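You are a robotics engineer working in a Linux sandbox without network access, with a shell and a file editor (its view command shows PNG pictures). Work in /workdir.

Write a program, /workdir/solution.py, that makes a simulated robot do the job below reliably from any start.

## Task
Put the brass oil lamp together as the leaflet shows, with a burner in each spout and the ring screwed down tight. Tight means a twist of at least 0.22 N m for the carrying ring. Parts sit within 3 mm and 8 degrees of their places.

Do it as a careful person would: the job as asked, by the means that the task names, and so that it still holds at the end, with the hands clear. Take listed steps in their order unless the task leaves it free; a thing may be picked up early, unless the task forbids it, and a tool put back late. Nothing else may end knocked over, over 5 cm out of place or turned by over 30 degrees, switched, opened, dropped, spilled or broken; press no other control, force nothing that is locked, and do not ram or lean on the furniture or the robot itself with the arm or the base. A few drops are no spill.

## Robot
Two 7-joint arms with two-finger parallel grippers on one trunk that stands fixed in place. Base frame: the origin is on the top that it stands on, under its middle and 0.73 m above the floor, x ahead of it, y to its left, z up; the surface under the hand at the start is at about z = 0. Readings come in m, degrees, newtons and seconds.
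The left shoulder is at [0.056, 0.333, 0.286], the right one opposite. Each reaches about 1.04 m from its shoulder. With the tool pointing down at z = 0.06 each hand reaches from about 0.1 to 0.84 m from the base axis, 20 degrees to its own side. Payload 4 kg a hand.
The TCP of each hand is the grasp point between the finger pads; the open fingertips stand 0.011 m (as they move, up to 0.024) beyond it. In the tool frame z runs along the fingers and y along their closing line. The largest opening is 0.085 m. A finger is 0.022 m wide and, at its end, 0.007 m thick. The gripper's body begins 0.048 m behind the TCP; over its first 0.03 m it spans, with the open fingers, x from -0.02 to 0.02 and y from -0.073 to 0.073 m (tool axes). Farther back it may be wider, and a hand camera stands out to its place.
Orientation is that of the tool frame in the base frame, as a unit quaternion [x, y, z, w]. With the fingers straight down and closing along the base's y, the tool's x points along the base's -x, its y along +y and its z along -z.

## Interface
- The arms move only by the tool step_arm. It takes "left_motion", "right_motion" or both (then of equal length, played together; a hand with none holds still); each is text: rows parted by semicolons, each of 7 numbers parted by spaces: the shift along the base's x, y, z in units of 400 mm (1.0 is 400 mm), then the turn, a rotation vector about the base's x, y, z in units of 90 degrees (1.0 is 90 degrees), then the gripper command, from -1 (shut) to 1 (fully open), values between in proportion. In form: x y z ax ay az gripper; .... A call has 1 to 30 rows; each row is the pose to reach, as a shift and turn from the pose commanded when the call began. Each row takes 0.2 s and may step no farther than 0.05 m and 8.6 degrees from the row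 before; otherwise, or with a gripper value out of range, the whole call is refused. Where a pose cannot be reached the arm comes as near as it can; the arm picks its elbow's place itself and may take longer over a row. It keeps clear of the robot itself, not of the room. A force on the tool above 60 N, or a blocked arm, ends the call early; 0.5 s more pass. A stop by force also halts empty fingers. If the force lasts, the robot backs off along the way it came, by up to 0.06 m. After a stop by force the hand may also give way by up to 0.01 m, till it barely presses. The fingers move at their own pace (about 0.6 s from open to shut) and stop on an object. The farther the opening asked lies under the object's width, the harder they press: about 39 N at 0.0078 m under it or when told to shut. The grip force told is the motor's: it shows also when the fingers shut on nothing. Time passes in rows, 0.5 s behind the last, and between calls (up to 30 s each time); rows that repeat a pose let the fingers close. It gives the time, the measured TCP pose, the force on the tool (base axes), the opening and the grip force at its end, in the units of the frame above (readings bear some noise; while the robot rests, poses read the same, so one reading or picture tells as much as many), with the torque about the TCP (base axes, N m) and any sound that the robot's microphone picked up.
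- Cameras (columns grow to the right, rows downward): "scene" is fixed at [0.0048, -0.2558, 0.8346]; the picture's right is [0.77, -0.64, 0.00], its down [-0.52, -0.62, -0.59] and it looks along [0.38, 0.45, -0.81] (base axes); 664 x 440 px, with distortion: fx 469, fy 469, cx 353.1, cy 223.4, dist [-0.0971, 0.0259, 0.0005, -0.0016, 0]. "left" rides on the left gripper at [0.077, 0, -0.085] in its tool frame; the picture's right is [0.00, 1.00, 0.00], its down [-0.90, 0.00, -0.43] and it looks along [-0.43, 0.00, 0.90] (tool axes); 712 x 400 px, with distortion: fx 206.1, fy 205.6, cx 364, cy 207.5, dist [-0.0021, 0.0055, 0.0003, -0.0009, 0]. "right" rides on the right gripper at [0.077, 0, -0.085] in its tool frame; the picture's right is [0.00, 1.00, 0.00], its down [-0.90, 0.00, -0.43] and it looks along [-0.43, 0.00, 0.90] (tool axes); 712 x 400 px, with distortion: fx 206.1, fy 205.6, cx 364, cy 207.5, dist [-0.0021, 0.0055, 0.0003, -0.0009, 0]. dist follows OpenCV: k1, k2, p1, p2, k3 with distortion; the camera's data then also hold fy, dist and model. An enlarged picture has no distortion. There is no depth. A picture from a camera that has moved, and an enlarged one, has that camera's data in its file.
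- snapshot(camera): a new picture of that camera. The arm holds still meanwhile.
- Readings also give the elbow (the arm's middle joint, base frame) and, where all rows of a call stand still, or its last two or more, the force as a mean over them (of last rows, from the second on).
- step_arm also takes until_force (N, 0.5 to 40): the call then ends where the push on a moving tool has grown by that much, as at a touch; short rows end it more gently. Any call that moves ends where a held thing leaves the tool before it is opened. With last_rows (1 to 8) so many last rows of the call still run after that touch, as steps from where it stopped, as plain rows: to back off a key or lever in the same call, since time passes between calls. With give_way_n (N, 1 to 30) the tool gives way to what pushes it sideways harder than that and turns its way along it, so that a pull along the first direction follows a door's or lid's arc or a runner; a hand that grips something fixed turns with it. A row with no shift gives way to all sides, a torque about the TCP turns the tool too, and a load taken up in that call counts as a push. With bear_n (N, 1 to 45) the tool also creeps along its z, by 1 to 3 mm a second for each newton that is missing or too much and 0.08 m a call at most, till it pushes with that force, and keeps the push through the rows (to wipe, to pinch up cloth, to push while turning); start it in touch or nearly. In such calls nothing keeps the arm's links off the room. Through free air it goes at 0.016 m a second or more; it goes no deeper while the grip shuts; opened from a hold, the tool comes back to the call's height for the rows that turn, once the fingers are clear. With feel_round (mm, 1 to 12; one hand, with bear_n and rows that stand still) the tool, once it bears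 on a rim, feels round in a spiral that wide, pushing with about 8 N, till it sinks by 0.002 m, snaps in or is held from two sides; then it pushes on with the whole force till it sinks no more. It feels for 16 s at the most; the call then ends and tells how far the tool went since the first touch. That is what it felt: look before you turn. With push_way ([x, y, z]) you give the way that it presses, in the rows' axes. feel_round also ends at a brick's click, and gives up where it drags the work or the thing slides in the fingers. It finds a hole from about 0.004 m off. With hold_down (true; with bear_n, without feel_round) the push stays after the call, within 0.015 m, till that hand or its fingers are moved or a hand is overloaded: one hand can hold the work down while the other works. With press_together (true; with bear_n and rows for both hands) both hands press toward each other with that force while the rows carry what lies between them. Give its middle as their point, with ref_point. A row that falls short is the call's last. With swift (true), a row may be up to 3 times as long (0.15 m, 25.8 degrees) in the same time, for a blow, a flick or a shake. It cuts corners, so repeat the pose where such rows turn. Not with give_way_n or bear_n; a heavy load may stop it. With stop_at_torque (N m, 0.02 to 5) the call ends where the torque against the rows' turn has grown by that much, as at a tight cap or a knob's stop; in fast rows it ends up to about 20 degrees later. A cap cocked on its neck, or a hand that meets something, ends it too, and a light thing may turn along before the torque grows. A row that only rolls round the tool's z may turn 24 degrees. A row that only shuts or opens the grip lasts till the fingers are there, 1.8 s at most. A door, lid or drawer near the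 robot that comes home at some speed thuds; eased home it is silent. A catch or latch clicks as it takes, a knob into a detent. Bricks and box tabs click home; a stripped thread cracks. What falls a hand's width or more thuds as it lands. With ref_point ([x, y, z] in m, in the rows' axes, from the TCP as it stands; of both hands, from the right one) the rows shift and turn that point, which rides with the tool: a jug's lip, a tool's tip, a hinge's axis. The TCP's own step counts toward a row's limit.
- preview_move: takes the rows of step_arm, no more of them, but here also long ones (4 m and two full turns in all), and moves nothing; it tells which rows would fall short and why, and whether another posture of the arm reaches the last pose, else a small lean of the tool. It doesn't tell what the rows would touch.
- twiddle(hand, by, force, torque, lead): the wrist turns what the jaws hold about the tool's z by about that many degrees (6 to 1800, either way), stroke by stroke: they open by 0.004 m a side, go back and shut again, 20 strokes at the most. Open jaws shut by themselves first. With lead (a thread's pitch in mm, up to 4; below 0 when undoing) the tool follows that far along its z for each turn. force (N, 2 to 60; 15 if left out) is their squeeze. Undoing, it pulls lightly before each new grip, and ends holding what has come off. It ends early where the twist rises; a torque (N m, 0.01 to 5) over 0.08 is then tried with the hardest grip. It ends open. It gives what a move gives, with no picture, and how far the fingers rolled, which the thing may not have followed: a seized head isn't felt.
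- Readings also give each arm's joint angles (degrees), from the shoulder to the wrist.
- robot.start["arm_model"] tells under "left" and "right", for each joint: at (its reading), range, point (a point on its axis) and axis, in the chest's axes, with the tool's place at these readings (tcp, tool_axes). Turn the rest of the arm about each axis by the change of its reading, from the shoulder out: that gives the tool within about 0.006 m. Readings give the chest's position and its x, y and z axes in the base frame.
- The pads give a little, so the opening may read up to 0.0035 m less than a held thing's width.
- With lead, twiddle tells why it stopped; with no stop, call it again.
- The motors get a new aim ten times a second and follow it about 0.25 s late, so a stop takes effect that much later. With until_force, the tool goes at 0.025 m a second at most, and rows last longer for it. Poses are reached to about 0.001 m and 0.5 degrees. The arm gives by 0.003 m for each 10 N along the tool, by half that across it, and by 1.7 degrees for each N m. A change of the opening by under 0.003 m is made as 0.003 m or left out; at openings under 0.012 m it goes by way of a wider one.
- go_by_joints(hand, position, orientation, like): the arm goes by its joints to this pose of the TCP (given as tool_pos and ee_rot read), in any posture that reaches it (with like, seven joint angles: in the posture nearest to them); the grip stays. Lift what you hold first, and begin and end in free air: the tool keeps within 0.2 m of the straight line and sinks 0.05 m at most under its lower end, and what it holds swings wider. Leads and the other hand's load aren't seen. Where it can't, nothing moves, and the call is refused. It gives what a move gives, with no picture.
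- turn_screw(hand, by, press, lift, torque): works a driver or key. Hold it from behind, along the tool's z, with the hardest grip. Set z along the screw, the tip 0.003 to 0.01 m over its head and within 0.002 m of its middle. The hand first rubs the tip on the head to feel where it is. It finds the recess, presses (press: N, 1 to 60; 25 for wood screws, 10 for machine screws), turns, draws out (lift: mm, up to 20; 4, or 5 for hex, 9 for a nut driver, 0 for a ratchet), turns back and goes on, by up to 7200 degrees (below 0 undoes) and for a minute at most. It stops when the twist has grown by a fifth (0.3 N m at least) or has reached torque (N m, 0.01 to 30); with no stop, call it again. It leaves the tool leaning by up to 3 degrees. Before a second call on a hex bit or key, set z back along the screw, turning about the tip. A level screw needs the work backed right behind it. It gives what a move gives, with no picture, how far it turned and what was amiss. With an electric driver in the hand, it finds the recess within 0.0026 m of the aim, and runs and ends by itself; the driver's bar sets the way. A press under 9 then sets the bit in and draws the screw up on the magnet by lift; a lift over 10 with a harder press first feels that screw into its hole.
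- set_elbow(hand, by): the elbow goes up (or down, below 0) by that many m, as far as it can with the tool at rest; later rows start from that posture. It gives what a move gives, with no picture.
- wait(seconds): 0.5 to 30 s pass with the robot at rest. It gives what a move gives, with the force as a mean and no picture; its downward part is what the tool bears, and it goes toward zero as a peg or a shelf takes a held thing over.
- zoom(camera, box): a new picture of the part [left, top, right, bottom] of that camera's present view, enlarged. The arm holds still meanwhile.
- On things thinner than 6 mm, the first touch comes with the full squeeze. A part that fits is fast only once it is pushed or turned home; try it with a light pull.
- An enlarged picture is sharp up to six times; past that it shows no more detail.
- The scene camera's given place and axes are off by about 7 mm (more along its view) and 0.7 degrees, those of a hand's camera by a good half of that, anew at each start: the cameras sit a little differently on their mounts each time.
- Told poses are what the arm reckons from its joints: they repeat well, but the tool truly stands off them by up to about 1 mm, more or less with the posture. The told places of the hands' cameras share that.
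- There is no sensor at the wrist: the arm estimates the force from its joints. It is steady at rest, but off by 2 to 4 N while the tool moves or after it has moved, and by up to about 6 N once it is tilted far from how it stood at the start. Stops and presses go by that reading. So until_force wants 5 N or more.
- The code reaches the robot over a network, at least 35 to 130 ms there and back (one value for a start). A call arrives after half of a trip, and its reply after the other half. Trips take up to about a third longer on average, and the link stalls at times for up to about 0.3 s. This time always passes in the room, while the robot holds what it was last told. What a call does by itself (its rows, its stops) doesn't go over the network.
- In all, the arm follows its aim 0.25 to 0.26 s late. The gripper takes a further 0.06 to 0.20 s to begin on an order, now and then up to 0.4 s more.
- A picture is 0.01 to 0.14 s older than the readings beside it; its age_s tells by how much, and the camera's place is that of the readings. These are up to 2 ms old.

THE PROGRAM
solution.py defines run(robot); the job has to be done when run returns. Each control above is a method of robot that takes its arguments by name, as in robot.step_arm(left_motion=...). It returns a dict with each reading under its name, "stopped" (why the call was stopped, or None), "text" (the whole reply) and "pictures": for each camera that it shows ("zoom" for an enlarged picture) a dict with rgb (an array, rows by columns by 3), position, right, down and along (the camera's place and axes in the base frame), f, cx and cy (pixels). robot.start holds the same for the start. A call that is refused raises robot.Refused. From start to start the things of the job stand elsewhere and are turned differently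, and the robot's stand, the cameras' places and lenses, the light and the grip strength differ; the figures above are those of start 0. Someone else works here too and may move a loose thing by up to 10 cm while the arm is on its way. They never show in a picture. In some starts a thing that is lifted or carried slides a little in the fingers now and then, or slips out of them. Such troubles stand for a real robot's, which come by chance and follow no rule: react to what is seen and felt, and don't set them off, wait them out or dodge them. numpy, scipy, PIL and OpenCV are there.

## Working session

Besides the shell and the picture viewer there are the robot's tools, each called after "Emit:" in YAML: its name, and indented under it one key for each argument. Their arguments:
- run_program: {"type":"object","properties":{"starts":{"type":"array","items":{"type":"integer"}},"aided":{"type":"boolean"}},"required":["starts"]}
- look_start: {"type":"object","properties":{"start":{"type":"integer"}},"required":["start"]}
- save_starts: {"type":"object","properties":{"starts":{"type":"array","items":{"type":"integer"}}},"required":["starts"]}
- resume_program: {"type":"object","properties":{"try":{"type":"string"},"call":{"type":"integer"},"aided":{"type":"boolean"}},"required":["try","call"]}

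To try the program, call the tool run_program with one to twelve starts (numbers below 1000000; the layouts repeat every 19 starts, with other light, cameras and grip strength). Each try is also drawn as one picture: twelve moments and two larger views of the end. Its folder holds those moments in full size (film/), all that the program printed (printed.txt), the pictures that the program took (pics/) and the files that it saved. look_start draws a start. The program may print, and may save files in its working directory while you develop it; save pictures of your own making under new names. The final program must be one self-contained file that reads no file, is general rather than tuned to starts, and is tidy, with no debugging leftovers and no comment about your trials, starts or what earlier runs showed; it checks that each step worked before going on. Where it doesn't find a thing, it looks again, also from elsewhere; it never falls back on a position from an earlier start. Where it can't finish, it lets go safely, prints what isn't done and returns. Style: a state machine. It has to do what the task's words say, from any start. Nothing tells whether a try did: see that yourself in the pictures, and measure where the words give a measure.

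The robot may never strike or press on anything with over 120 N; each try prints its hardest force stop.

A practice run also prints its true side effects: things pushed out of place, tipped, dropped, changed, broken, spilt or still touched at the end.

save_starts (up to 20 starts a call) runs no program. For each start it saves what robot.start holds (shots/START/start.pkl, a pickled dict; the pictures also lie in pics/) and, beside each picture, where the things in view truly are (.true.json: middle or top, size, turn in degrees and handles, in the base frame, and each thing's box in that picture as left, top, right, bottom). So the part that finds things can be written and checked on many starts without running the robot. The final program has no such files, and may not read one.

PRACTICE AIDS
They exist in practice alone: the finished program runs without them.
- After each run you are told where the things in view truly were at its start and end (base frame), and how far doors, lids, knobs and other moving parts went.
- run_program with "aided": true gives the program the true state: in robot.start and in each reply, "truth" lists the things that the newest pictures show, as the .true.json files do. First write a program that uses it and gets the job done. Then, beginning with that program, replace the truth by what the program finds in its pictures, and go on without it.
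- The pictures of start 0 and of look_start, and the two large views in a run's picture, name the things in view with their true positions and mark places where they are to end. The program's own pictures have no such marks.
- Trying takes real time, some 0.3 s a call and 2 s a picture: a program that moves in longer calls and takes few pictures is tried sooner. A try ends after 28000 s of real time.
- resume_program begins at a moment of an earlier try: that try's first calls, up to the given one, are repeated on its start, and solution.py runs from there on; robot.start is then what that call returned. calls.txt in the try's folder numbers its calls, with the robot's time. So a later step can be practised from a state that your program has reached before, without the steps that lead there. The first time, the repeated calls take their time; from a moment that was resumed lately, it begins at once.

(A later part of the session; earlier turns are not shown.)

```bash
cd /workdir && cat src/m7_job.py
```

```text
# ---------------------------------------------------------------- the job

TOUCH = 7.0
HOVER = 0.025
MOST_SLIDE = 15 * MM
PRELOAD, SINK = 1.5 * MM, 0.7 * MM
STAR = [np.eye(4)] + [pose(carry(turn("z", 153 * k), (reach * MM, 0, 0))) for k, reach in enumerate(np.linspace(2.3, 5, 12))]
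STROKES = [np.zeros(3), *through(STAR, line, 2.4 * MM)[:, :3, 3]]
MOST_TROUBLES = 14
EASY, HARD = 12, 28
RING_OPENING, RIM = 0.056, 7.6 * MM
MOST_TURNS, PITCH = 8, 1.25 * MM
TWIST = 0.34


class State(Enum):
    CLEAR, SURVEY, CHOOSE, PLAN, PICK, AIM, INSERT, RELEASE, TAKE_RING, SCREW, TIGHTEN, CHECK, RECOVER, SET_DOWN, GIVE_UP, DONE = range(16)


class Job:
    """The state machine.  Each state is the method of its name, which gives the next state or raises Trouble."""

    def __init__(self, robot):
        self.cell = Cell(robot)
        self.arm = self.part = self.move = None
        self.views = []
        self.onto_lamp = self.lamp_touched = self.tight = False
        self.troubles, self.tries, self.detours = [], 0, 0
        self.ring_turned, self.idle_twists = 0.0, []

    def run(self, state=State.CLEAR):
        while state is not State.DONE:
            TAG[0] = state.name; log("==", state.name); checkpoint(self, state)
            try:
                state = getattr(self, state.name.lower())()
            except (Trouble, self.cell.robot.Refused) as trouble:
                log("TROUBLE", trouble)
                self.troubles.append(f"{state.name.lower()}: {trouble}")
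                state = State.RECOVER if len(self.troubles) < MOST_TROUBLES else State.GIVE_UP
                if STOP: return

    @property
    def holding(self):
        return self.arm is not None and self.arm.held is not None

    @property
    def screwing(self):
        return self.onto_lamp and self.part.model is RING

    # ---- finding the next part and a way to move it

    def clear(self):
        self.cell.park_both()
        return State.SURVEY

    def survey(self):
        if self.holding:
            self.cell.find_lamp(self.arm)
            return State.AIM
        self.cell.survey(self.lamp_touched)
        return State.CHOOSE

    def choose(self):
        """Takes the leaflet's next step; of the burners, the one that lies most awkwardly."""
        if not self.cell.unmounted():
            return State.CHECK if self.tight else State.TAKE_RING
        model = self.cell.unmounted()[0]
        parts = [body for body in self.cell.loose if body.model is model]
        if not parts:
            raise Trouble(f"no {model.name} is to be seen")
        self.part = max(parts, key=lambda body: tilt_of(body.pose) + 60 * len(self.troubles) * self.cell.rng.random())
        self.views = self.cell.inspect(self.part)
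        return State.PLAN

    def plan_move(self, part, holds, seats, limit, caution=1.0):
        return plan_move(part, holds, seats, self.cell.obstacles(self.part), self.cell.arms, limit, caution, self.cell.rng)

    def ways(self):
        """Holds and seats to try in turn: the lamp; a free spot, upright; lying handily for the next grip; lying anyhow."""
        cell, part = self.cell, self.part
        holds, tilt = HOLDS[part.model], tilt_of(part.pose)
        yield [SCREW_HOLD] if part.model is RING else holds, cell.seats(part.model)
        upright = cell.table_seats(part, 0)
        yield holds, upright
        lying = cell.table_seats(part, tilt if tilt < 135 else 90)
        onward = [seat.pose for seat in cell.seats(part.model)]
        if part.model is RING:
            onward = [end for seat in upright[:1] for end in seat.spun(np.array([0, 60, 120]))]
        backward = [plan for end in onward if (plan := self.plan_move(Body(part.model, end), holds, lying, EASY))]
        yield holds, [Seat(plan.seat.pose, folds=1) for plan in sorted(backward, key=lambda plan: plan.cost)[:2]]
        yield holds, lying

    def best_way(self, caution):
        """Takes the first way that is easy, or else the least hard.  Detours count for more the more there have been."""
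        self.move, limit = None, HARD
        for k, (holds, seats) in enumerate(self.ways()):
            detour = 5 * (k + 2 * self.detours) if self.move else 0
            move = self.plan_move(self.part, holds, seats, limit - detour, caution) if limit > detour else None
            if move:
                self.move, self.onto_lamp, limit = move, k == 0, move.cost
            if limit < EASY:
                break
        return self.move

    def plan(self):
        """For a part that lies hemmed in, the margins are narrowed."""
        if not any(self.best_way(caution) for caution in (1, 0.55, 0.3)):
            raise Trouble(f"no way to grip the {self.part.model.name}")
        log("plan", self.part.model.name, self.onto_lamp, self.move.hand, "%.1f" % self.move.cost, self.move.seat.pose[:3, 3] * 1e3, round(tilt_of(self.move.seat.pose)))
        return State.PICK

    # ---- moving it

    def pick(self):
        cell, part, width = self.cell, self.part, self.move.width
        arm = self.arm = cell.use(self.move.hand)
        arm.set_opening(width + 2 * self.move.play)

        def behind(distance):
            return part.pose @ self.move.grip @ pose((0, 0, -distance))

        try:
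            arm.travel(behind(STAND_OFF), [behind(0), shifted(behind(0), UP * LIFT)])
        except NoRoute:
            log("   no route")
            arm.setbacks.append(behind(0))
            return State.PLAN
        for nearer in (0.03, 0.012):
            self.views.append(arm.look(part.middle, part.model.radius + 0.008))
            cell.follow_part(part, self.views)
            if misfit(part, Body(part.model, self.move.origin)) > 3 * MM:
                return State.PLAN
            arm.move(behind(nearer))
        self.reach_round(behind(0))
        log("   at grip", fmt(inverse(behind(0)) @ arm.tool), arm.reading("contact_force"))
        arm.set_opening(0)
        log("   shut", arm.width, arm.reading("gripper_force"), arm.reading("contact_force"), fmt(inverse(behind(0)) @ arm.tool))
        if not -5 * MM < arm.width - width < 4 * MM:
            raise Trouble(f"the fingers did not get round the {part.model.name}")
        cell.loose.remove(part)
        arm.held, arm.held_width, self.tries = Body(part.model, inverse(self.move.grip)), arm.width, 0
        start = arm.tool
        arm.follow([shifted(start, UP * LIFT * share) for share in (0.06, 0.15, 0.3, 0.5, 0.75, 0.9, 1, 1, 1)])
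        if not self.holds_well():
            self.lay_down()
            raise Trouble(f"the {part.model.name} did not sit well in the fingers")
        return State.AIM

    def reach_round(self, grip):
        """Slides the open fingers round the part; a little higher where they graze something."""
        arm = self.arm
        for raised in (0, 2 * MM, 4 * MM):
            goal = shifted(grip, UP * raised)
            if not arm.follow([*line(arm.tool, goal, 2.5 * MM), goal], until_force=TOUCH):
                return
            nearly = apart(arm.tool, goal)[0] < 2.5 * MM
            arm.move(shifted(arm.tool, UP * 1.5 * MM))
            if nearly:
                return
        raise Trouble(f"the fingers met something on their way to the {self.part.model.name}")

    def see_load(self):
        """Measures how the part sits between the fingers; tells whether it could be made out."""
        arm, load = self.arm, self.arm.load
        view = arm.look(load.middle, load.model.radius + 0.008, 0.01 * MM)
        view.blockers.pop()
        pinch = pose(carry(load.pose, self.move.pinch), arm.tool[:3, :3])
        seen, agrees = fit_load(view, load, pinch, self.cell.rng)
        log("   in hand", load.model.name, "%.2f" % agrees, fmt(inverse(pinch) @ seen.pose @ inverse(load.pose) @ pinch), arm.width)
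        if agrees > LOST:
            arm.held.pose = inverse(arm.tool) @ seen.pose
        return agrees > LOST

    def holds_well(self):
        """Whether the part shows between the fingers, not far from where they took it."""
        pinch, planned = self.move.pinch, inverse(self.move.grip)
        return self.see_load() and np.linalg.norm(carry(self.arm.held.pose, pinch) - carry(planned, pinch)) < MOST_SLIDE

    def tool_above_seat(self, height):
        return shifted(self.move.seat.pose @ inverse(self.arm.held.pose), UP * height)

    def height(self):
        """How high the held part is above its seat."""
        return self.arm.load.pose[2, 3] - self.move.seat.pose[2, 3]

    def sighting_poses(self, hover, feature):
        """Poses beside the hover pose from which the camera sees the feature past the load, in the order to visit."""
        arm, spot = self.arm, feature.mean(0)
        offsets = np.array([(x, y, z) for x in np.linspace(-0.1, 0.1, 9) for y in np.linspace(-0.1, 0.1, 9) for z in (0, 0.03)])
        stands = np.array([shifted(hover, offset) for offset in offsets])
        ways = unit((stands @ LENS)[:, :3, 3] - spot)
        costs = (10 * np.array([1 - arm.share_seen(stand, feature) for stand in stands]) + 20 * np.linalg.norm(offsets, axis=1)
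                 + np.minimum(strain_along(arm.hand, stands[:, None]).min(1), 30) - 2 * np.linalg.norm(ways[:, :2], axis=1))
        balls, obstacles, chosen = arm.balls(), arm.obstacles(), [hover]
        least = min(clearance(hover[None], balls, obstacles)[0] - 2 * MM, 0.012)
        for _ in range(2):
            costs += 6 * ramp(ways @ unit((chosen[0] @ LENS)[:3, 3] - spot), 0.75, 1)
            chosen.insert(0, next(stand for stand in stands[np.argsort(costs)] if all(
                clearance(line(other, stand, 0.01), balls, obstacles).min() > least for other in chosen)))
        return chosen

    def open_seats(self):
        """Seats to try in turn for the held part: those on the lamp; or the planned spot if it is still free, then others."""
        cell, model, spot = self.cell, self.part.model, self.move.seat
        if not self.onto_lamp:
            if min(body.distance(carry(spot.pose, model.sparse)).min() for body in cell.things()) > 0.01:
                yield [spot]
            yield cell.table_seats(self.part, tilt_of(spot.pose))
        elif model is cell.unmounted()[0]:
            yield cell.seats(model)

    def carry_to(self, seats, height):
        """Carries the part to that height above the entry of the best seat that it can get to; tells whether it did."""
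        arm = self.cell.use(self.arm.hand)
        for seat, cost in ranked_seats(arm, seats, self.cell.obstacles(), -130 if self.screwing else None):
            log("   seat cost %.1f" % cost, seat.pose[:3, 3] * 1e3)
            if cost < HARD + 5:
                self.move.seat = seat
                with suppress(NoRoute):
                    arm.travel(self.tool_above_seat(seat.entry + height), [self.tool_above_seat(0)])
                    return True
        return False

    def aim(self):
        """Carries the part above its seat, and measures the lamp and the part from there."""
        self.tries += 1
        if self.tries > 5 or not any(self.carry_to(seats, HOVER) for seats in self.open_seats()):
            return State.SET_DOWN
        cell, arm, seat = self.cell, self.arm, self.move.seat
        hover = self.tool_above_seat(seat.entry + HOVER)
        if self.onto_lamp:
            target, views = cell.mounted[0] if self.part.model is BURNER else cell.foot, []
            mouth = seat.pose[:3, 3] + UP * seat.entry
            feature = carry(target.pose, target.model.sparse)
            feature = feature[np.linalg.norm(feature - mouth, axis=1) < 0.018]
            for stand in self.sighting_poses(hover, mouth + (feature - mouth) * 1.5 + UP * 2 * MM):
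                arm.move(stand)
                views.append(arm.look(mouth - UP * 0.02, 0.06))
            seat.pose = cell.follow_lamp(target, views, mouth) @ seat.pose
        if not self.holds_well():
            return State.SET_DOWN
        length, angle = apart(hover, self.tool_above_seat(seat.entry + HOVER))
        return State.INSERT if length < 8 * MM and angle < 6 else State.AIM

    def lower(self, height, step):
        """Goes straight down until the part is that high above its seat or touches."""
        if self.height() > height + MM:
            self.arm.slide(shifted(self.arm.tool, UP * (height - self.height())), step, until_force=TOUCH)
            log("   lower", "%.1f -> %.1f" % (height * 1e3, self.height() * 1e3), (self.arm.load.pose - self.move.seat.pose)[:2, 3] * 1e3, self.arm.reading("contact_force"), self.arm.reading("ft_torque"))

    def wiggle(self):
        """Presses a caught part down lightly and strokes it to and fro, ever wider; gives the stroke at which it sank."""
        arm, start = self.arm, self.arm.load.pose
        aim, spun = UP * PRELOAD, 0
        for stroke, spot in enumerate(STROKES):
            spin = 3 * (-1) ** stroke * bool(stroke)
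            arm.nudge(spot - aim, spin - spun)
            aim, spun, moved = spot, spin, (arm.load.pose - start)[:3, 3]
            if moved[2] < -SINK:
                log("      wiggle", stroke, moved * 1e3, arm.reading("contact_force"))
                arm.nudge((moved - aim) * (0.7, 0.7, 0), -spun)
                return stroke
        log("      wiggle failed")
        arm.nudge(UP * PRELOAD - aim, -spun)
        return None

    def note_slide(self, slid):
        """A touch has shown that the part hangs that much lower in the fingers than was thought."""
        self.arm.held.pose = inverse(self.arm.tool) @ shifted(self.arm.load.pose, -UP * slid)

    def feed(self, height, step, enough):
        """Lowers the part towards the height, freeing it where it catches; tells whether it got low enough.

        A part that catches above its guide's entry has slid down in the fingers by that much.
        """
        arm, entry = self.arm, self.move.seat.entry
        for _ in range(4):
            self.lower(height, step)
            before = arm.load.pose
            if self.height() > enough and self.see_load() and self.height() > entry - 4 * MM:
                if np.linalg.norm((arm.load.pose - before)[:2, 3]) > 2 * MM or tilt_of(arm.load.pose) > 3:
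                    break
            if self.height() < enough:
                return True
            slid, stroke = self.height() - entry, self.wiggle()
            if slid > MM and stroke != 0:
                self.note_slide(slid)
            if stroke is None:
                break
        return False

    def slide_down_rod(self):
        """Over the rod's tip, over its shoulder and nearly home, where the part is brought into line."""
        seat = self.move.seat
        shoulder = seat.entry - THREAD_LENGTH
        stages = (shoulder + 3 * MM, 2 * MM), (shoulder - 7 * MM, 1.5 * MM), (10 * MM, 4 * MM)
        if not all(self.feed(height, step, height + 3 * MM) for height, step in stages):
            return False
        if self.see_load() and seat.folds:
            self.arm.nudge(np.zeros(3), (yaw_of(seat.pose) - yaw_of(self.arm.load.pose) + 45) % 90 - 45)
        return True

    def set_on_thread(self):
        """Feels for the rod's tip with the ring's rim; tells whether the ring then went down over it as far as it should."""
        arm, entry = self.arm, self.move.seat.entry
        arm.move(self.tool_above_seat(entry + 5 * MM) @ pose((0, RIM, 0)))
        self.lower(entry - 9 * MM, 0.8 * MM)
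        if self.height() < entry - 7.5 * MM:
            return False
        log("   gauge %.1f" % ((self.height() - entry) * 1e3))
        self.note_slide(self.height() - entry)
        arm.move(shifted(arm.tool, UP * 3 * MM))
        arm.home_in(self.tool_above_seat(entry + 3 * MM))
        for _ in range(3):
            self.lower(entry - 12 * MM, 0.8 * MM)
            if self.height() < entry - 3.5 * MM or self.wiggle() is None:
                break
        return entry - 10 * MM < self.height() < entry - 3.5 * MM

    def insert(self):
        """Lowers the part until it rests on its seat.  If it sticks, or meets nothing, it is aimed anew."""
        arm, entry = self.arm, self.move.seat.entry
        self.lamp_touched |= self.onto_lamp
        if self.screwing:
            rests = self.set_on_thread()
        else:
            arm.home_in(self.tool_above_seat(entry + 4 * MM))
            if not self.onto_lamp:
                rests = self.feed(-9 * MM, 1.2 * MM, 12 * MM) and self.height() > -7 * MM
            elif self.part.model is BURNER:
                rests = self.feed(-6 * MM, 0.8 * MM, entry + (self.tries - 4.5) * MM) and self.height() > -4 * MM
            else:
                rests = self.slide_down_rod() and self.feed(-6 * MM, 0.8 * MM, 13 * MM)
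        if rests:
            return self.start_thread() if self.screwing else State.RELEASE
        arm.slide(shifted(arm.tool, UP * (entry + HOVER - self.height())), 5 * MM)
        return State.AIM

    def let_go(self):
        arm = self.arm
        self.part.pose, arm.held = arm.load.pose, None
        arm.set_opening(arm.width + 2 * RELEASE)
        arm.back_out(0.06)

    def release(self):
        cell, arm, part = self.cell, self.arm, self.part
        self.let_go()
        part.pose = self.move.seat.pose
        self.detours = 0 if self.onto_lamp else self.detours + 1
        self.move, arm.setbacks = None, []
        if not self.onto_lamp:
            cell.loose.append(part)
            return State.CHOOSE
        cell.mounted.append(part)
        count = len(cell.mounted)
        cell.read_lamp(arm)
        if len(cell.mounted) < count:
            raise Trouble(f"the {part.model.name}, or another part, does not sit right")
        return State.CHOOSE

    # ---- the ring

    def start_thread(self):
        """The ring rests on the rod's thread.  From now on it counts as part of the lamp."""
        felt, seat = self.arm.load.pose, self.move.seat.pose
        place = (*(felt + seat)[:2, 3] / 2, min(felt[2, 3], seat[2, 3] + 6 * MM))
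        self.part.pose, self.arm.held = pose(place) @ turn("z", yaw_of(felt)), None
        self.cell.mounted.append(self.part)
        self.move, self.ring_turned, self.idle_twists = None, 0.0, []
        return State.SCREW

    def ring_grips(self):
        (ring,) = self.cell.on_lamp(RING)
        return ring.pose @ SCREW_HOLD.grips(np.zeros(2), np.arange(2), np.full(2, 13 * MM), np.zeros(2))

    def take_ring(self):
        """Grips the ring again where it sits on the rod."""
        (ring,) = self.cell.on_lamp(RING)
        arm = self.arm = self.cell.use_for(ring)
        arm.set_opening(RING_OPENING)
        flip = strain_along(arm.hand, self.ring_grips()[:, None]).min(1).argmin()
        arm.travel(shifted(self.ring_grips()[flip], UP * 0.05))
        self.cell.follow_lamp(ring, [arm.look(ring.middle, 0.05)], ring.middle, SEAT_SLACK)
        if arm.slide(self.ring_grips()[flip], 3 * MM, until_force=TOUCH):
            raise Trouble("the fingers did not get round the ring")
        self.grip_ring()
        self.ring_turned, self.idle_twists = 0.0, []
        return State.SCREW

    def grip_ring(self):
        self.arm.set_opening(0)
        log("   regrip", self.arm.reading("contact_force"))
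        if abs(self.arm.width - SCREW_HOLD.width * MM) > 3 * MM:
            raise Trouble("the fingers did not get round the ring")

    def regrip_ring(self):
        """Takes the ring anew, squarely; half a turn farther back if the wrist allows."""
        arm = self.arm
        arm.set_opening(RING_OPENING)
        if arm.wrist > 20:
            arm.follow([arm.tool @ turn("z", -angle) for angle in np.linspace(20, 180, 9)])
        grip = min(self.ring_grips(), key=lambda grip: apart(grip, arm.tool)[1])
        arm.slide(grip)
        arm.move(grip)
        log("   before", self.arm.reading("contact_force"))
        self.grip_ring()

    def turn_ring(self, by, step, **guards):
        """Turns the ring clockwise about its axis."""
        arm, start, (ring,) = self.arm, self.arm.tool, self.cell.on_lamp(RING)
        axis = pose(ring.pose[:3, 3])
        angles = np.linspace(0, by, int(by / step) + 2)[1:]
        stopped = arm.follow([*axis @ turns("z", -angles) @ inverse(axis) @ start], **guards)
        turned = (yaw_of(start) - yaw_of(arm.tool) + 30) % 360 - 30
        self.ring_turned += turned
        sunk = min(PITCH * turned / 360, self.cell.height_over_seat(ring))
        ring.pose = shifted(ring.pose, -UP * sunk) @ turn("z", -turned)
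        log("   turned %.0f  total %.0f z %.1f wrist %.0f" % (turned, self.ring_turned, arm.tool[2, 3] * 1e3, arm.wrist), arm.reading("contact_force"), arm.reading("ft_torque"), arm.width)
        return stopped

    def screw(self):
        """One stroke, the first a short one.  Pressing on the ring keeps the foot from turning along."""
        arm = self.arm
        if self.ring_turned > MOST_TURNS * 360:
            raise Trouble("the ring does not draw down")
        if self.ring_turned or arm.wrist > 60:
            self.regrip_ring()
        if self.turn_ring(np.clip(130 - arm.wrist, 30, 200 if self.ring_turned else 70), 7, bear_n=12, stop_at_torque=0.3):
            return State.TIGHTEN
        self.idle_twists.append(arm.reading("ft_torque")[2])
        return State.SCREW

    def tighten(self):
        """Goes on in small steps and reads the twist at rest after each."""
        arm, twists = self.arm, [0.0]
        if arm.wrist > 100:
            self.regrip_ring()
        idle = np.clip(np.median(self.idle_twists or [0]), -0.1, 0.15)
        arm.follow([arm.tool] * 8, bear_n=20)
        while len(twists) < 10 or (max(twists[-2:]) > 0.12 and len(twists) < 25):
            if self.turn_ring(3, 2):
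                raise Trouble("the ring cannot be turned any farther")
            twists.append(arm.reading("ft_torque")[2] - idle)
            if min(twists[-2:]) > TWIST:
                arm.set_opening(RING_OPENING)
                arm.back_out(0.07)
                self.tight = True
                return State.CHECK
        return State.SCREW

    def check(self):
        cell = self.cell
        cell.read_lamp(cell.active)
        if self.faults():
            raise Trouble("; ".join(self.faults()))
        cell.park_both()
        return State.DONE

    def faults(self):
        """What is not done, as far as is known."""
        cell = self.cell
        faults = [f"a {model.name} is not on the lamp" for model in cell.unmounted()]
        faults += ["the shade holder is not in line with the spouts" for shade in cell.on_lamp(SHADE) if not cell.in_line(shade, 7)]
        faults += ["the ring is not screwed down tight" for ring in cell.on_lamp(RING)
                   if not self.tight or cell.height_over_seat(ring) > 2.5 * MM]
        return faults

    # ---- when something went wrong

    def draw_back(self):
        """Takes the hand at work away from the table."""
        arm = self.cell.active
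        if arm.held is None and arm.tool[2, 3] < 0.3:
            if arm.opening == 0:
                arm.set_opening(arm.width + 2 * RELEASE)
            arm.back_out(0.05)
        arm.rise(HIGH - 0.03)

    def lay_down(self):
        """Lowers the held part where it is, and lets go."""
        self.arm.slide(shifted(self.arm.tool, -UP * (self.arm.load.lowest + 0.03)), 2 * MM, until_force=TOUCH)
        self.let_go()

    def put_down(self):
        """Lays the held part on a free spot of the table."""
        self.onto_lamp = False
        self.carry_to([seat for tilt in (tilt_of(self.part.pose), 0) for seat in self.cell.table_seats(self.part, tilt)], 0.04)
        self.lay_down()

    def recover(self):
        if self.cell.active is None:
            return State.CLEAR
        if self.move and not self.holding:
            self.cell.arms[self.move.hand].setbacks += [end @ self.move.grip for end in (self.move.origin, self.move.seat.pose)]
            self.move = None
        self.draw_back()
        return State.SURVEY

    def set_down(self):
        self.put_down()
        raise Trouble(f"the {self.part.model.name} had to be put down")

    def give_up(self):
        steps = [self.draw_back] * bool(self.cell.active) + [self.put_down] * self.holding + [self.cell.park_both]
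        for step in steps:
            with suppress(Trouble, self.cell.robot.Refused):
                step()
        print("Not done: " + "; ".join(self.faults() or ["the last check"]) + f". Last trouble, in {self.troubles[-1]}.")
        return State.DONE
```

```bash
cd /workdir && rm -f resume.txt && cat src/m9_dev.py src/main_dev.py && cp -r src src_040 && ./mk.sh && python -c "import ast;ast.parse(open('solution.py').read())" && cat src/m6_cell.py
```

```text
import pickle, sys, time, traceback, glob, io, os
np.set_printoptions(precision=2, suppress=True, linewidth=200)
STOP = False
PICS, TAG, CELL, T0, CALLS, MARKS = [], [""], [], time.time(), [0], {}
def log(*a): print("%6.1f %4d %3d" % (CELL[0].readings["time_s"] if CELL else 0, time.time() - T0, CALLS[0]), *a, flush=True)
from contextlib import contextmanager
@contextmanager
def logged(kind):
    try: yield
    except kind as e: log("   refused:", e)
def fmt(T):
    s = step_of(T); return "%s mm %s deg" % (s[:3] * 1e3, np.degrees(s[3:]))
def record(arm, picture):
    jpg = cv2.imencode(".jpg", picture["rgb"], [cv2.IMWRITE_JPEG_QUALITY, 96, cv2.IMWRITE_JPEG_SAMPLING_FACTOR, cv2.IMWRITE_JPEG_SAMPLING_FACTOR_444])[1]
    PICS.append(dict(picture, rgb=jpg, hand=arm.hand, tool=arm.tool, width=float(arm.reading("width")), truth=arm.cell.readings.get("truth"),
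                     name=TAG[0], mount=arm.mount, cast=arm.cast, time=arm.cell.readings["time_s"], held=arm.held and (arm.held.model.name, arm.load.pose),
                     bodies=[(b.model.name, b.pose.copy()) for b in arm.cell.obstacles()]))
MODELS = {m.name: m for m in [*M.values(), BURNER_BOARD, PEGGED_BOARD, LEAFLET]}
class Saver(pickle.Pickler):
    def persistent_id(self, o):
        if isinstance(o, Model): return o.name
        if isinstance(o, View): return "view"
        if CELL and o is CELL[0].robot: return "robot"
        if CELL and o is CELL[0].readings: return "readings"
        if isinstance(o, type) and o.__name__ in ("Job", "Cell", "Arm", "Body", "Plan", "Seat", "Hold"): return "class " + o.__name__
class Loader(pickle.Unpickler):
    robot = None
    def persistent_load(self, k):
        if k.startswith("class "): return globals()[k[6:]]
        return {"view": None, "robot": self.robot, "readings": dict(self.robot.start) if self.robot else {}}.get(k, MODELS.get(k))
def checkpoint(job, state):
    f = io.BytesIO(); Saver(f).dump(job)
    r = job.cell.readings
    MARKS[CALLS[0], state.name] = (f.getvalue(), r["time_s"], {k: v for k, v in r.items() if k not in ("pictures", "truth", "text")})
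def restore(blob, robot=None):
    l = Loader(io.BytesIO(blob)); l.robot = robot; return l.load()
class Counted:
    def __init__(self, robot): self._r = robot; self.start = robot.start; self.Refused = robot.Refused
    def __getattr__(self, k):
        def call(**a):
            CALLS[0] += 1; return getattr(self._r, k)(**a)
        return call
def developed(work):
    def run(robot):
        sys.stdout = open("log.txt", "w", buffering=1)
        robot = Counted(robot); job, state = Job(robot), State.CLEAR
        try:
            if robot.start["time_s"] > 0:
                name, CALLS[0], state = open("/workdir/resume.txt").read().split(); CALLS[0] = int(CALLS[0])
                blob, t, r = pickle.load(open(f"/workdir/runs/{name}/marks.pkl", "rb"))[CALLS[0], state]
                job, state = restore(blob, robot), State[state]; job.views = []
                for k, v in Job(robot).__dict__.items(): job.__dict__.setdefault(k, v)
                for a in job.cell.arms.values():
                    for k, v in Arm(job.cell, a.hand).__dict__.items(): a.__dict__.setdefault(k, v)
                if job.move: job.move.__dict__.setdefault("origin", job.part.pose)
                job.cell.readings = {**r, **robot.start}; print("resumed", name, t, robot.start["time_s"])
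            CELL.append(job.cell); work(job, state)
            print("end t=%d mounted=%d tight=%s troubles=%s" % (job.cell.readings["time_s"], len(job.cell.mounted), job.tight, job.troubles), file=sys.__stdout__)
        except Exception: traceback.print_exc(file=sys.stdout); print("CRASH", traceback.format_exc()[-300:], file=sys.__stdout__)
        finally:
            pickle.dump(PICS, open("views.pkl", "wb")); pickle.dump(MARKS, open("marks.pkl", "wb"))
    return run

@developed
def run(job, state):
    job.run(state)


# ---------------------------------------------------------------- the work place

LEAFLET_ORDER = [FONT, BURNER, BURNER, BURNER, BURNER, DOME, SHADE, RING]
SEARCH_ORDER = [FONT, SHADE, DOME, RING, FONT, SHADE, BURNER]
STATIONS = np.array([(0.33, 0.33), (0.39, 0.11)])
TABLE_HALF = 0.59
SIGHTING = leeway((3, 3, 1.5), (0.5, 0.5, 5))
SEAT_SLACK = leeway((1, 1, 1), (0.3, 0.3, 8))


class Cell:
    """The robot, and all that is known to stand on the table."""

    def __init__(self, robot):
        self.robot, self.readings = robot, dict(robot.start)
        self.arms = {hand: Arm(self, hand) for hand in HANDS}
        self.active = None
        self.rng = np.random.default_rng(0)
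        self.surveys = 0
        self.furniture, self.blank = [], np.zeros((80, 420), bool)
        self.foot = None
        self.mounted = []
        self.loose = []
        self.doubted = []

    def call(self, name, **arguments):
        self.readings.update(getattr(self.robot, name)(**arguments))
        return self.readings

    def lamp(self):
        return [self.foot, *self.mounted] if self.foot else []

    def on_lamp(self, model):
        return [body for body in self.mounted if body.model is model]

    def unmounted(self):
        return [model for k, model in enumerate(LEAFLET_ORDER) if LEAFLET_ORDER[:k].count(model) >= len(self.on_lamp(model))]

    def in_line(self, shade, degrees):
        return abs((yaw_of(shade.pose) - yaw_of(self.mounted[0].pose) + 45) % 90 - 45) < degrees

    def height_over_seat(self, part):
        return (part.pose - self.foot.pose)[2, 3] - STACK[part.model][0]

    def things(self, *without):
        return [body for body in (*self.furniture, *self.lamp(), *self.loose) if body not in without]

    def obstacles(self, *without):
        return [MAST, *PEDESTALS, *([] if self.furniture else [ANYTHING]), *self.things(*without)]

    def round_the_lamp(self):
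        """The room where the lamp might stand if someone has pushed it."""
        top = 0.276 if self.on_lamp(RING) else 0.236 if self.on_lamp(SHADE) else 0.226
        return [Body(ROOM, pose((*self.foot.pose[:2, 3], top)))] if self.foot else []

    def seats(self, model):
        """The free places on the lamp for such a part."""
        height, entry = STACK[model]
        if model is BURNER:
            spouts = [self.mounted[0].pose @ quarter @ pose((SPOUT_REACH, 0, height)) for quarter in QUARTERS]
            return [Seat(spout, entry) for spout in spouts
                    if all(apart(spout, burner.pose)[0] > 0.02 for burner in self.on_lamp(BURNER))]
        axes = self.mounted[0].pose[:3, :3] if model is SHADE else None
        return [Seat(pose(self.foot.pose[:3, 3] + UP * height, axes), entry, 4 if model is SHADE else 0)]

    def free_spots(self, part):
        """Places on the bare table, well in from its ends and with room around them; the handiest first."""
        across = self.furniture[0].pose[1, 3] + np.linspace(-1, 1, 47) * (TABLE_HALF - 0.13)
        spots = np.array([(x, y, 0.01) for x in np.arange(0.16, 0.5, 0.02) for y in across if abs(y) < 0.57])
        room, headroom = (np.min([body.distance(spots + UP * height) for body in self.obstacles(part)], axis=0) - part.model.radius
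                          for height in (0, 0.13))
        reach = np.min([np.abs(np.linalg.norm((spots - shoulder)[:, :2], axis=1) - 0.37) for shoulder in SHOULDERS.values()], axis=0)
        scores = np.minimum(room, 0.06) + 0.3 * np.minimum(headroom, 0.12) - 0.3 * reach - 0.03 * np.linalg.norm(spots - part.middle, axis=1)
        order = varied_best(scores, (spots / 0.15).round(), 0.03)
        return [spots[k] * (1, 1, 0) for k in order if room[k] > 0.015][:4]

    def table_seats(self, part, tilt):
        """Free places on the table for the part, with its axis tilted by so many degrees."""
        resting = Body(part.model, turn("y", tilt) @ turn("z", np.degrees(np.arctan2(part.pose[2, 1], -part.pose[2, 0]))))
        under = np.r_[resting.middle[:2], resting.lowest]
        return [Seat(shifted(resting.pose, spot - under)) for spot in self.free_spots(part)]

    # ---- sharing the table between the arms

    def park(self, arm):
        arm.travel(shifted(pointing(180 + 45 * arm.side), (0.3, 0.62 * arm.side, 0.38)))

    def park_both(self):
        for arm in self.arms.values():
            arm.rise(0.38)
        for arm in sorted(self.arms.values(), key=lambda arm: -abs(arm.tool[1, 3])):
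            self.park(arm)
        self.active = None

    def use(self, hand):
        """One arm works at a time; the other waits beside the table."""
        arm = self.arms[hand]
        if self.active not in (None, arm):
            self.park(self.active)
        self.active = arm
        return arm

    def use_for(self, body):
        """The arm on the body's side; in the middle, the one that is at work."""
        side = body.middle[1] + (0.07 * self.active.side if self.active else 0)
        return self.use("left" if side > 0 else "right")

    # ---- keeping track of things

    def check_surroundings(self, arm, goal):
        """Before a hand goes down: the lamp must still be in place, and so must the parts that an empty hand will be among."""
        low = arm.held is None and clearance(goal[None], arm.balls(), [], 1)[0] < 0.1
        near = [body for body in self.loose if low and np.linalg.norm((body.middle - goal[:3, 3])[:2]) < 0.2]
        glance = arm.glance()
        for body in self.lamp()[:2] + near:
            others = self.obstacles(body)
            if body not in self.doubted and brass_share([glance], body, others) < 0.55:
                share = brass_share([arm.look(body.middle, body.model.radius + 0.03)], body, others, 4 * MM)
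                log("   doubt", body.model.name, "%.2f" % share)
                if share < 0.45:
                    self.doubted.append(body)
                    raise Trouble(f"the {body.model.name} has been moved")

    def refit(self, body, views, slack, frame=None):
        """How the body has to be moved to match the views, of which the last is new."""
        others = self.things(body)
        views = [view for view in views if visible_edges(view, body, others)[3].sum() > 30] or views
        seen, agrees = fit_pose(views[-1:], body, 3 * MM, np.minimum(slack, leeway(2, 3)), others, frame)
        if agrees < LOST:
            log("   lost", body.model.name, agrees)
            raise Trouble(f"the {body.model.name} is not where it was")
        new, both = fit_pose(views, seen, 2 * MM, slack, others, frame)
        log("   refit", body.model.name, "%.2f %.2f" % (agrees, both), (new.middle - body.middle) * 1e3, "%.1f deg" % apart(new.pose, body.pose)[1])
        return new.pose @ inverse(body.pose)

    def follow_part(self, part, views):
        change = self.refit(part, views, LOOSE)
        if not part.model.folds:
            axes = least_turn(part.pose[:3, 2], change[:3, :3] @ part.pose[:3, 2])
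            change = pose(carry(change, part.middle), axes) @ pose(-part.middle)
        part.pose = change @ part.pose

    def follow_lamp(self, body, views, spot, slack=SIGHTING):
        """Shifts and turns the lamp so that this body of it matches the views best at the spot; gives that change."""
        change = self.refit(body, views, slack, pose(spot))
        change = pose(carry(change, spot)) @ turn("z", yaw_of(change) * bool(body.model.folds)) @ pose(-spot)
        log("      lamp", (carry(change, spot) - spot) * 1e3, "%.1f deg" % yaw_of(change))
        for moved in self.lamp():
            moved.pose = change @ moved.pose
        return change

    def close_views(self, arm, body, count, earlier=()):
        views = list(earlier)
        for _ in range(count):
            views.append(arm.look_anew(body, views))
        return views

    def inspect(self, part):
        """Measures a loose part closely from several sides, and gives the views."""
        arm, views = self.use_for(part), []
        others = self.things(part)
        for count, enough in ((2, SURE), (1, FAIR)):
            views = self.close_views(arm, part, count, views)
            fits = [fit_pose(views, part, 4 * MM, others=others)]
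            if fits[0][1] < SURE:
                brass = [body for body in others if body.model.stuff == "brass"]
                fits.append(best_match(part.model, Evidence(views, "brass", brass), others, self.rng, around(part, 0.05)))
            body, agrees = max(fits, key=lambda fit: fit[1])
            log("inspect", part.model.name, [round(f[1], 2) for f in fits], body and (body.middle * 1e3), body and round(tilt_of(body.pose), 1))
            if agrees > 0.45:
                part.pose = body.pose
            if agrees > enough:
                return views
        self.loose.remove(part)
        raise Trouble(f"the {part.model.name} is not where it was")

    def calibrate(self, arm):
        """Looks at the foot from all round, which tells how the hand's camera sits."""
        views = self.close_views(arm, self.foot, 6)
        for view in views:
            view.doubt = 0.2 * MM
        foot, agrees = fit_pose(views, self.foot, 12 * MM, ON_TABLE, self.mounted, sway=leeway(6, 0.5))
        log("calibrate", arm.hand, fmt(views[0].mount), foot.pose[:3, 3] * 1e3, agrees)
        if agrees < SURE:
            raise Trouble("the foot is not where it was")
        arm.mount, arm.calibrated, self.foot.pose = views[0].mount, True, foot.pose
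        arm.learn_bias(views)
        log("bias", arm.bias * 1e3)

    def find_foot(self, views):
        if self.foot:
            foot, agrees = fit_pose(views, self.foot, 3 * MM, others=self.mounted)
            if agrees > FAIR:
                return
        foot = find(FOOT, views, [], self.rng)
        if foot is None:
            raise Trouble("the foot is not to be seen")
        for body in self.mounted:
            body.pose = shifted(body.pose, (foot.pose - self.foot.pose)[:3, 3])
        self.foot = foot

    def find_lamp(self, arm):
        """A short search for the lamp alone, by a hand that holds a part."""
        views, spot = [], self.foot.pose[:2, 3]
        for side in (arm.side, -arm.side):
            arm.travel(shifted(pointing(180), (*spot + (-0.03, 0.08 * side), HIGH - 0.03)))
            views.append(arm.panorama())
        self.find_foot(views)
        for font in self.on_lamp(FONT):
            guesses = [Body(FONT, font.pose @ turn("z", spin)) for spin in sorted(range(-40, 41, 10), key=abs)]
            seen = best_fit(views, guesses, 4 * MM, SEAT_SLACK, [self.foot], enough=0.75)[0]
            change = font.pose @ turn("z", yaw_of(seen.pose) - yaw_of(font.pose)) @ inverse(font.pose)
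            for body in self.mounted:
                body.pose = change @ body.pose

    def find_furniture(self, views):
        if self.furniture and all(fit_pose(views, body, 3 * MM, others=self.things(body))[1] > 0.5 for body in self.furniture):
            return
        found = []
        for model in (LEAFLET, BURNER_BOARD, PEGGED_BOARD):
            body = find(model, views, found + (self.lamp() if model is LEAFLET else []), self.rng)
            if body is None:
                raise Trouble(f"the {model.name} is not to be seen")
            found.append(Body(model, shifted(body.pose, -UP * body.pose[2, 3])))
        facing = [board.pose @ turn("z", 0 if board.pose[:3, 0] @ found[0].pose[:3, 0] > 0 else 180) for board in found[1:]]
        facing.sort(key=lambda frame: frame[:3, 3] @ found[0].pose[:3, 1])
        self.furniture = [found[0], Body(BURNER_BOARD, facing[0]), Body(PEGGED_BOARD, facing[1])]

    def find_loose(self, views):
        """Keeps the loose parts that are still in place and searches for the rest."""
        fits = [fit_pose(views, body, 2 * MM, leeway(2, 3), self.things(body)) for body in self.loose]
        self.loose = [body for body, (_, agrees) in zip(self.loose, fits) if agrees > 0.7]
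        leaflet = self.furniture[0]
        mark_blank(views, leaflet, self.blank)
        table = np.array([(0, -TABLE_HALF), (leaflet.pose[0, 3] + 0.1, TABLE_HALF)]) + (0, leaflet.pose[1, 3])
        for model in SEARCH_ORDER:
            for _ in range(self.unmounted().count(model) - sum(body.model is model for body in self.loose)):
                body = find(model, views, [leaflet, *self.lamp(), *self.loose], self.rng, table)
                log("found", model.name, body and (body.middle * 1e3), body and round(tilt_of(body.pose)))
                self.loose += [body] if body else []

    def read_lamp(self, arm):
        """Sees which parts sit on the foot, in the leaflet's order."""
        before, views = self.mounted, self.close_views(arm, self.foot, 3)
        self.follow_lamp(self.foot, views, self.foot.middle)
        self.mounted = []
        for model in dict.fromkeys(LEAFLET_ORDER):
            known = [body for body in before if body.model is model]
            for seat in self.seats(model):
                others = self.lamp() + [body for body in before if body.model is not model and body.model in self.unmounted()]
                spins = np.arange(0, 360 / model.folds, 12) if model.folds else [0]
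                rises = (0, 4 * MM) if model is RING else [0]
                guesses = [Body(model, shifted(seat.pose, UP * rise) @ turn("z", spin)) for rise in rises for spin in spins]
                body, agrees = best_fit(views, (known if model.folds else []) + guesses, 4 * MM, SEAT_SLACK, others, enough=0.75)
                log("   on lamp?", model.name, "%.2f %.2f" % (agrees, brass_share(views, body, others)), body.pose[:3, 3] * 1e3, "%.0f" % yaw_of(body.pose))
                if np.nanmean([agrees, brass_share(views, body, others)]) > 0.65:
                    self.mounted.append(body)
            if model is not BURNER and not self.on_lamp(model):
                break
        for shade in self.on_lamp(SHADE):
            if not self.on_lamp(RING) and not self.in_line(shade, 4):
                self.mounted.remove(shade)
                self.loose.append(shade)

    def survey(self, lamp_changed):
        """Looks over the whole table with both hands, each time from somewhat other places."""
        stations = STATIONS + self.rng.uniform(-1, 1, STATIONS.shape) * min(0.03 * self.surveys, 0.07)
        self.surveys += 1
        views = []
        for arm in sorted(self.arms.values(), key=lambda arm: arm is not self.active):
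            self.use(arm.hand).rise()
            own = []
            for x, y in stations:
                arm.travel(shifted(pointing(180), (x, y * arm.side, HIGH)))
                own.append(arm.panorama())
            views += own
            self.find_foot(views)
            if not arm.calibrated:
                self.calibrate(arm)
                for view in own:
                    view.remount(arm.mount)
        self.find_furniture(views)
        if lamp_changed:
            self.read_lamp(self.active)
        self.find_loose(views)
```

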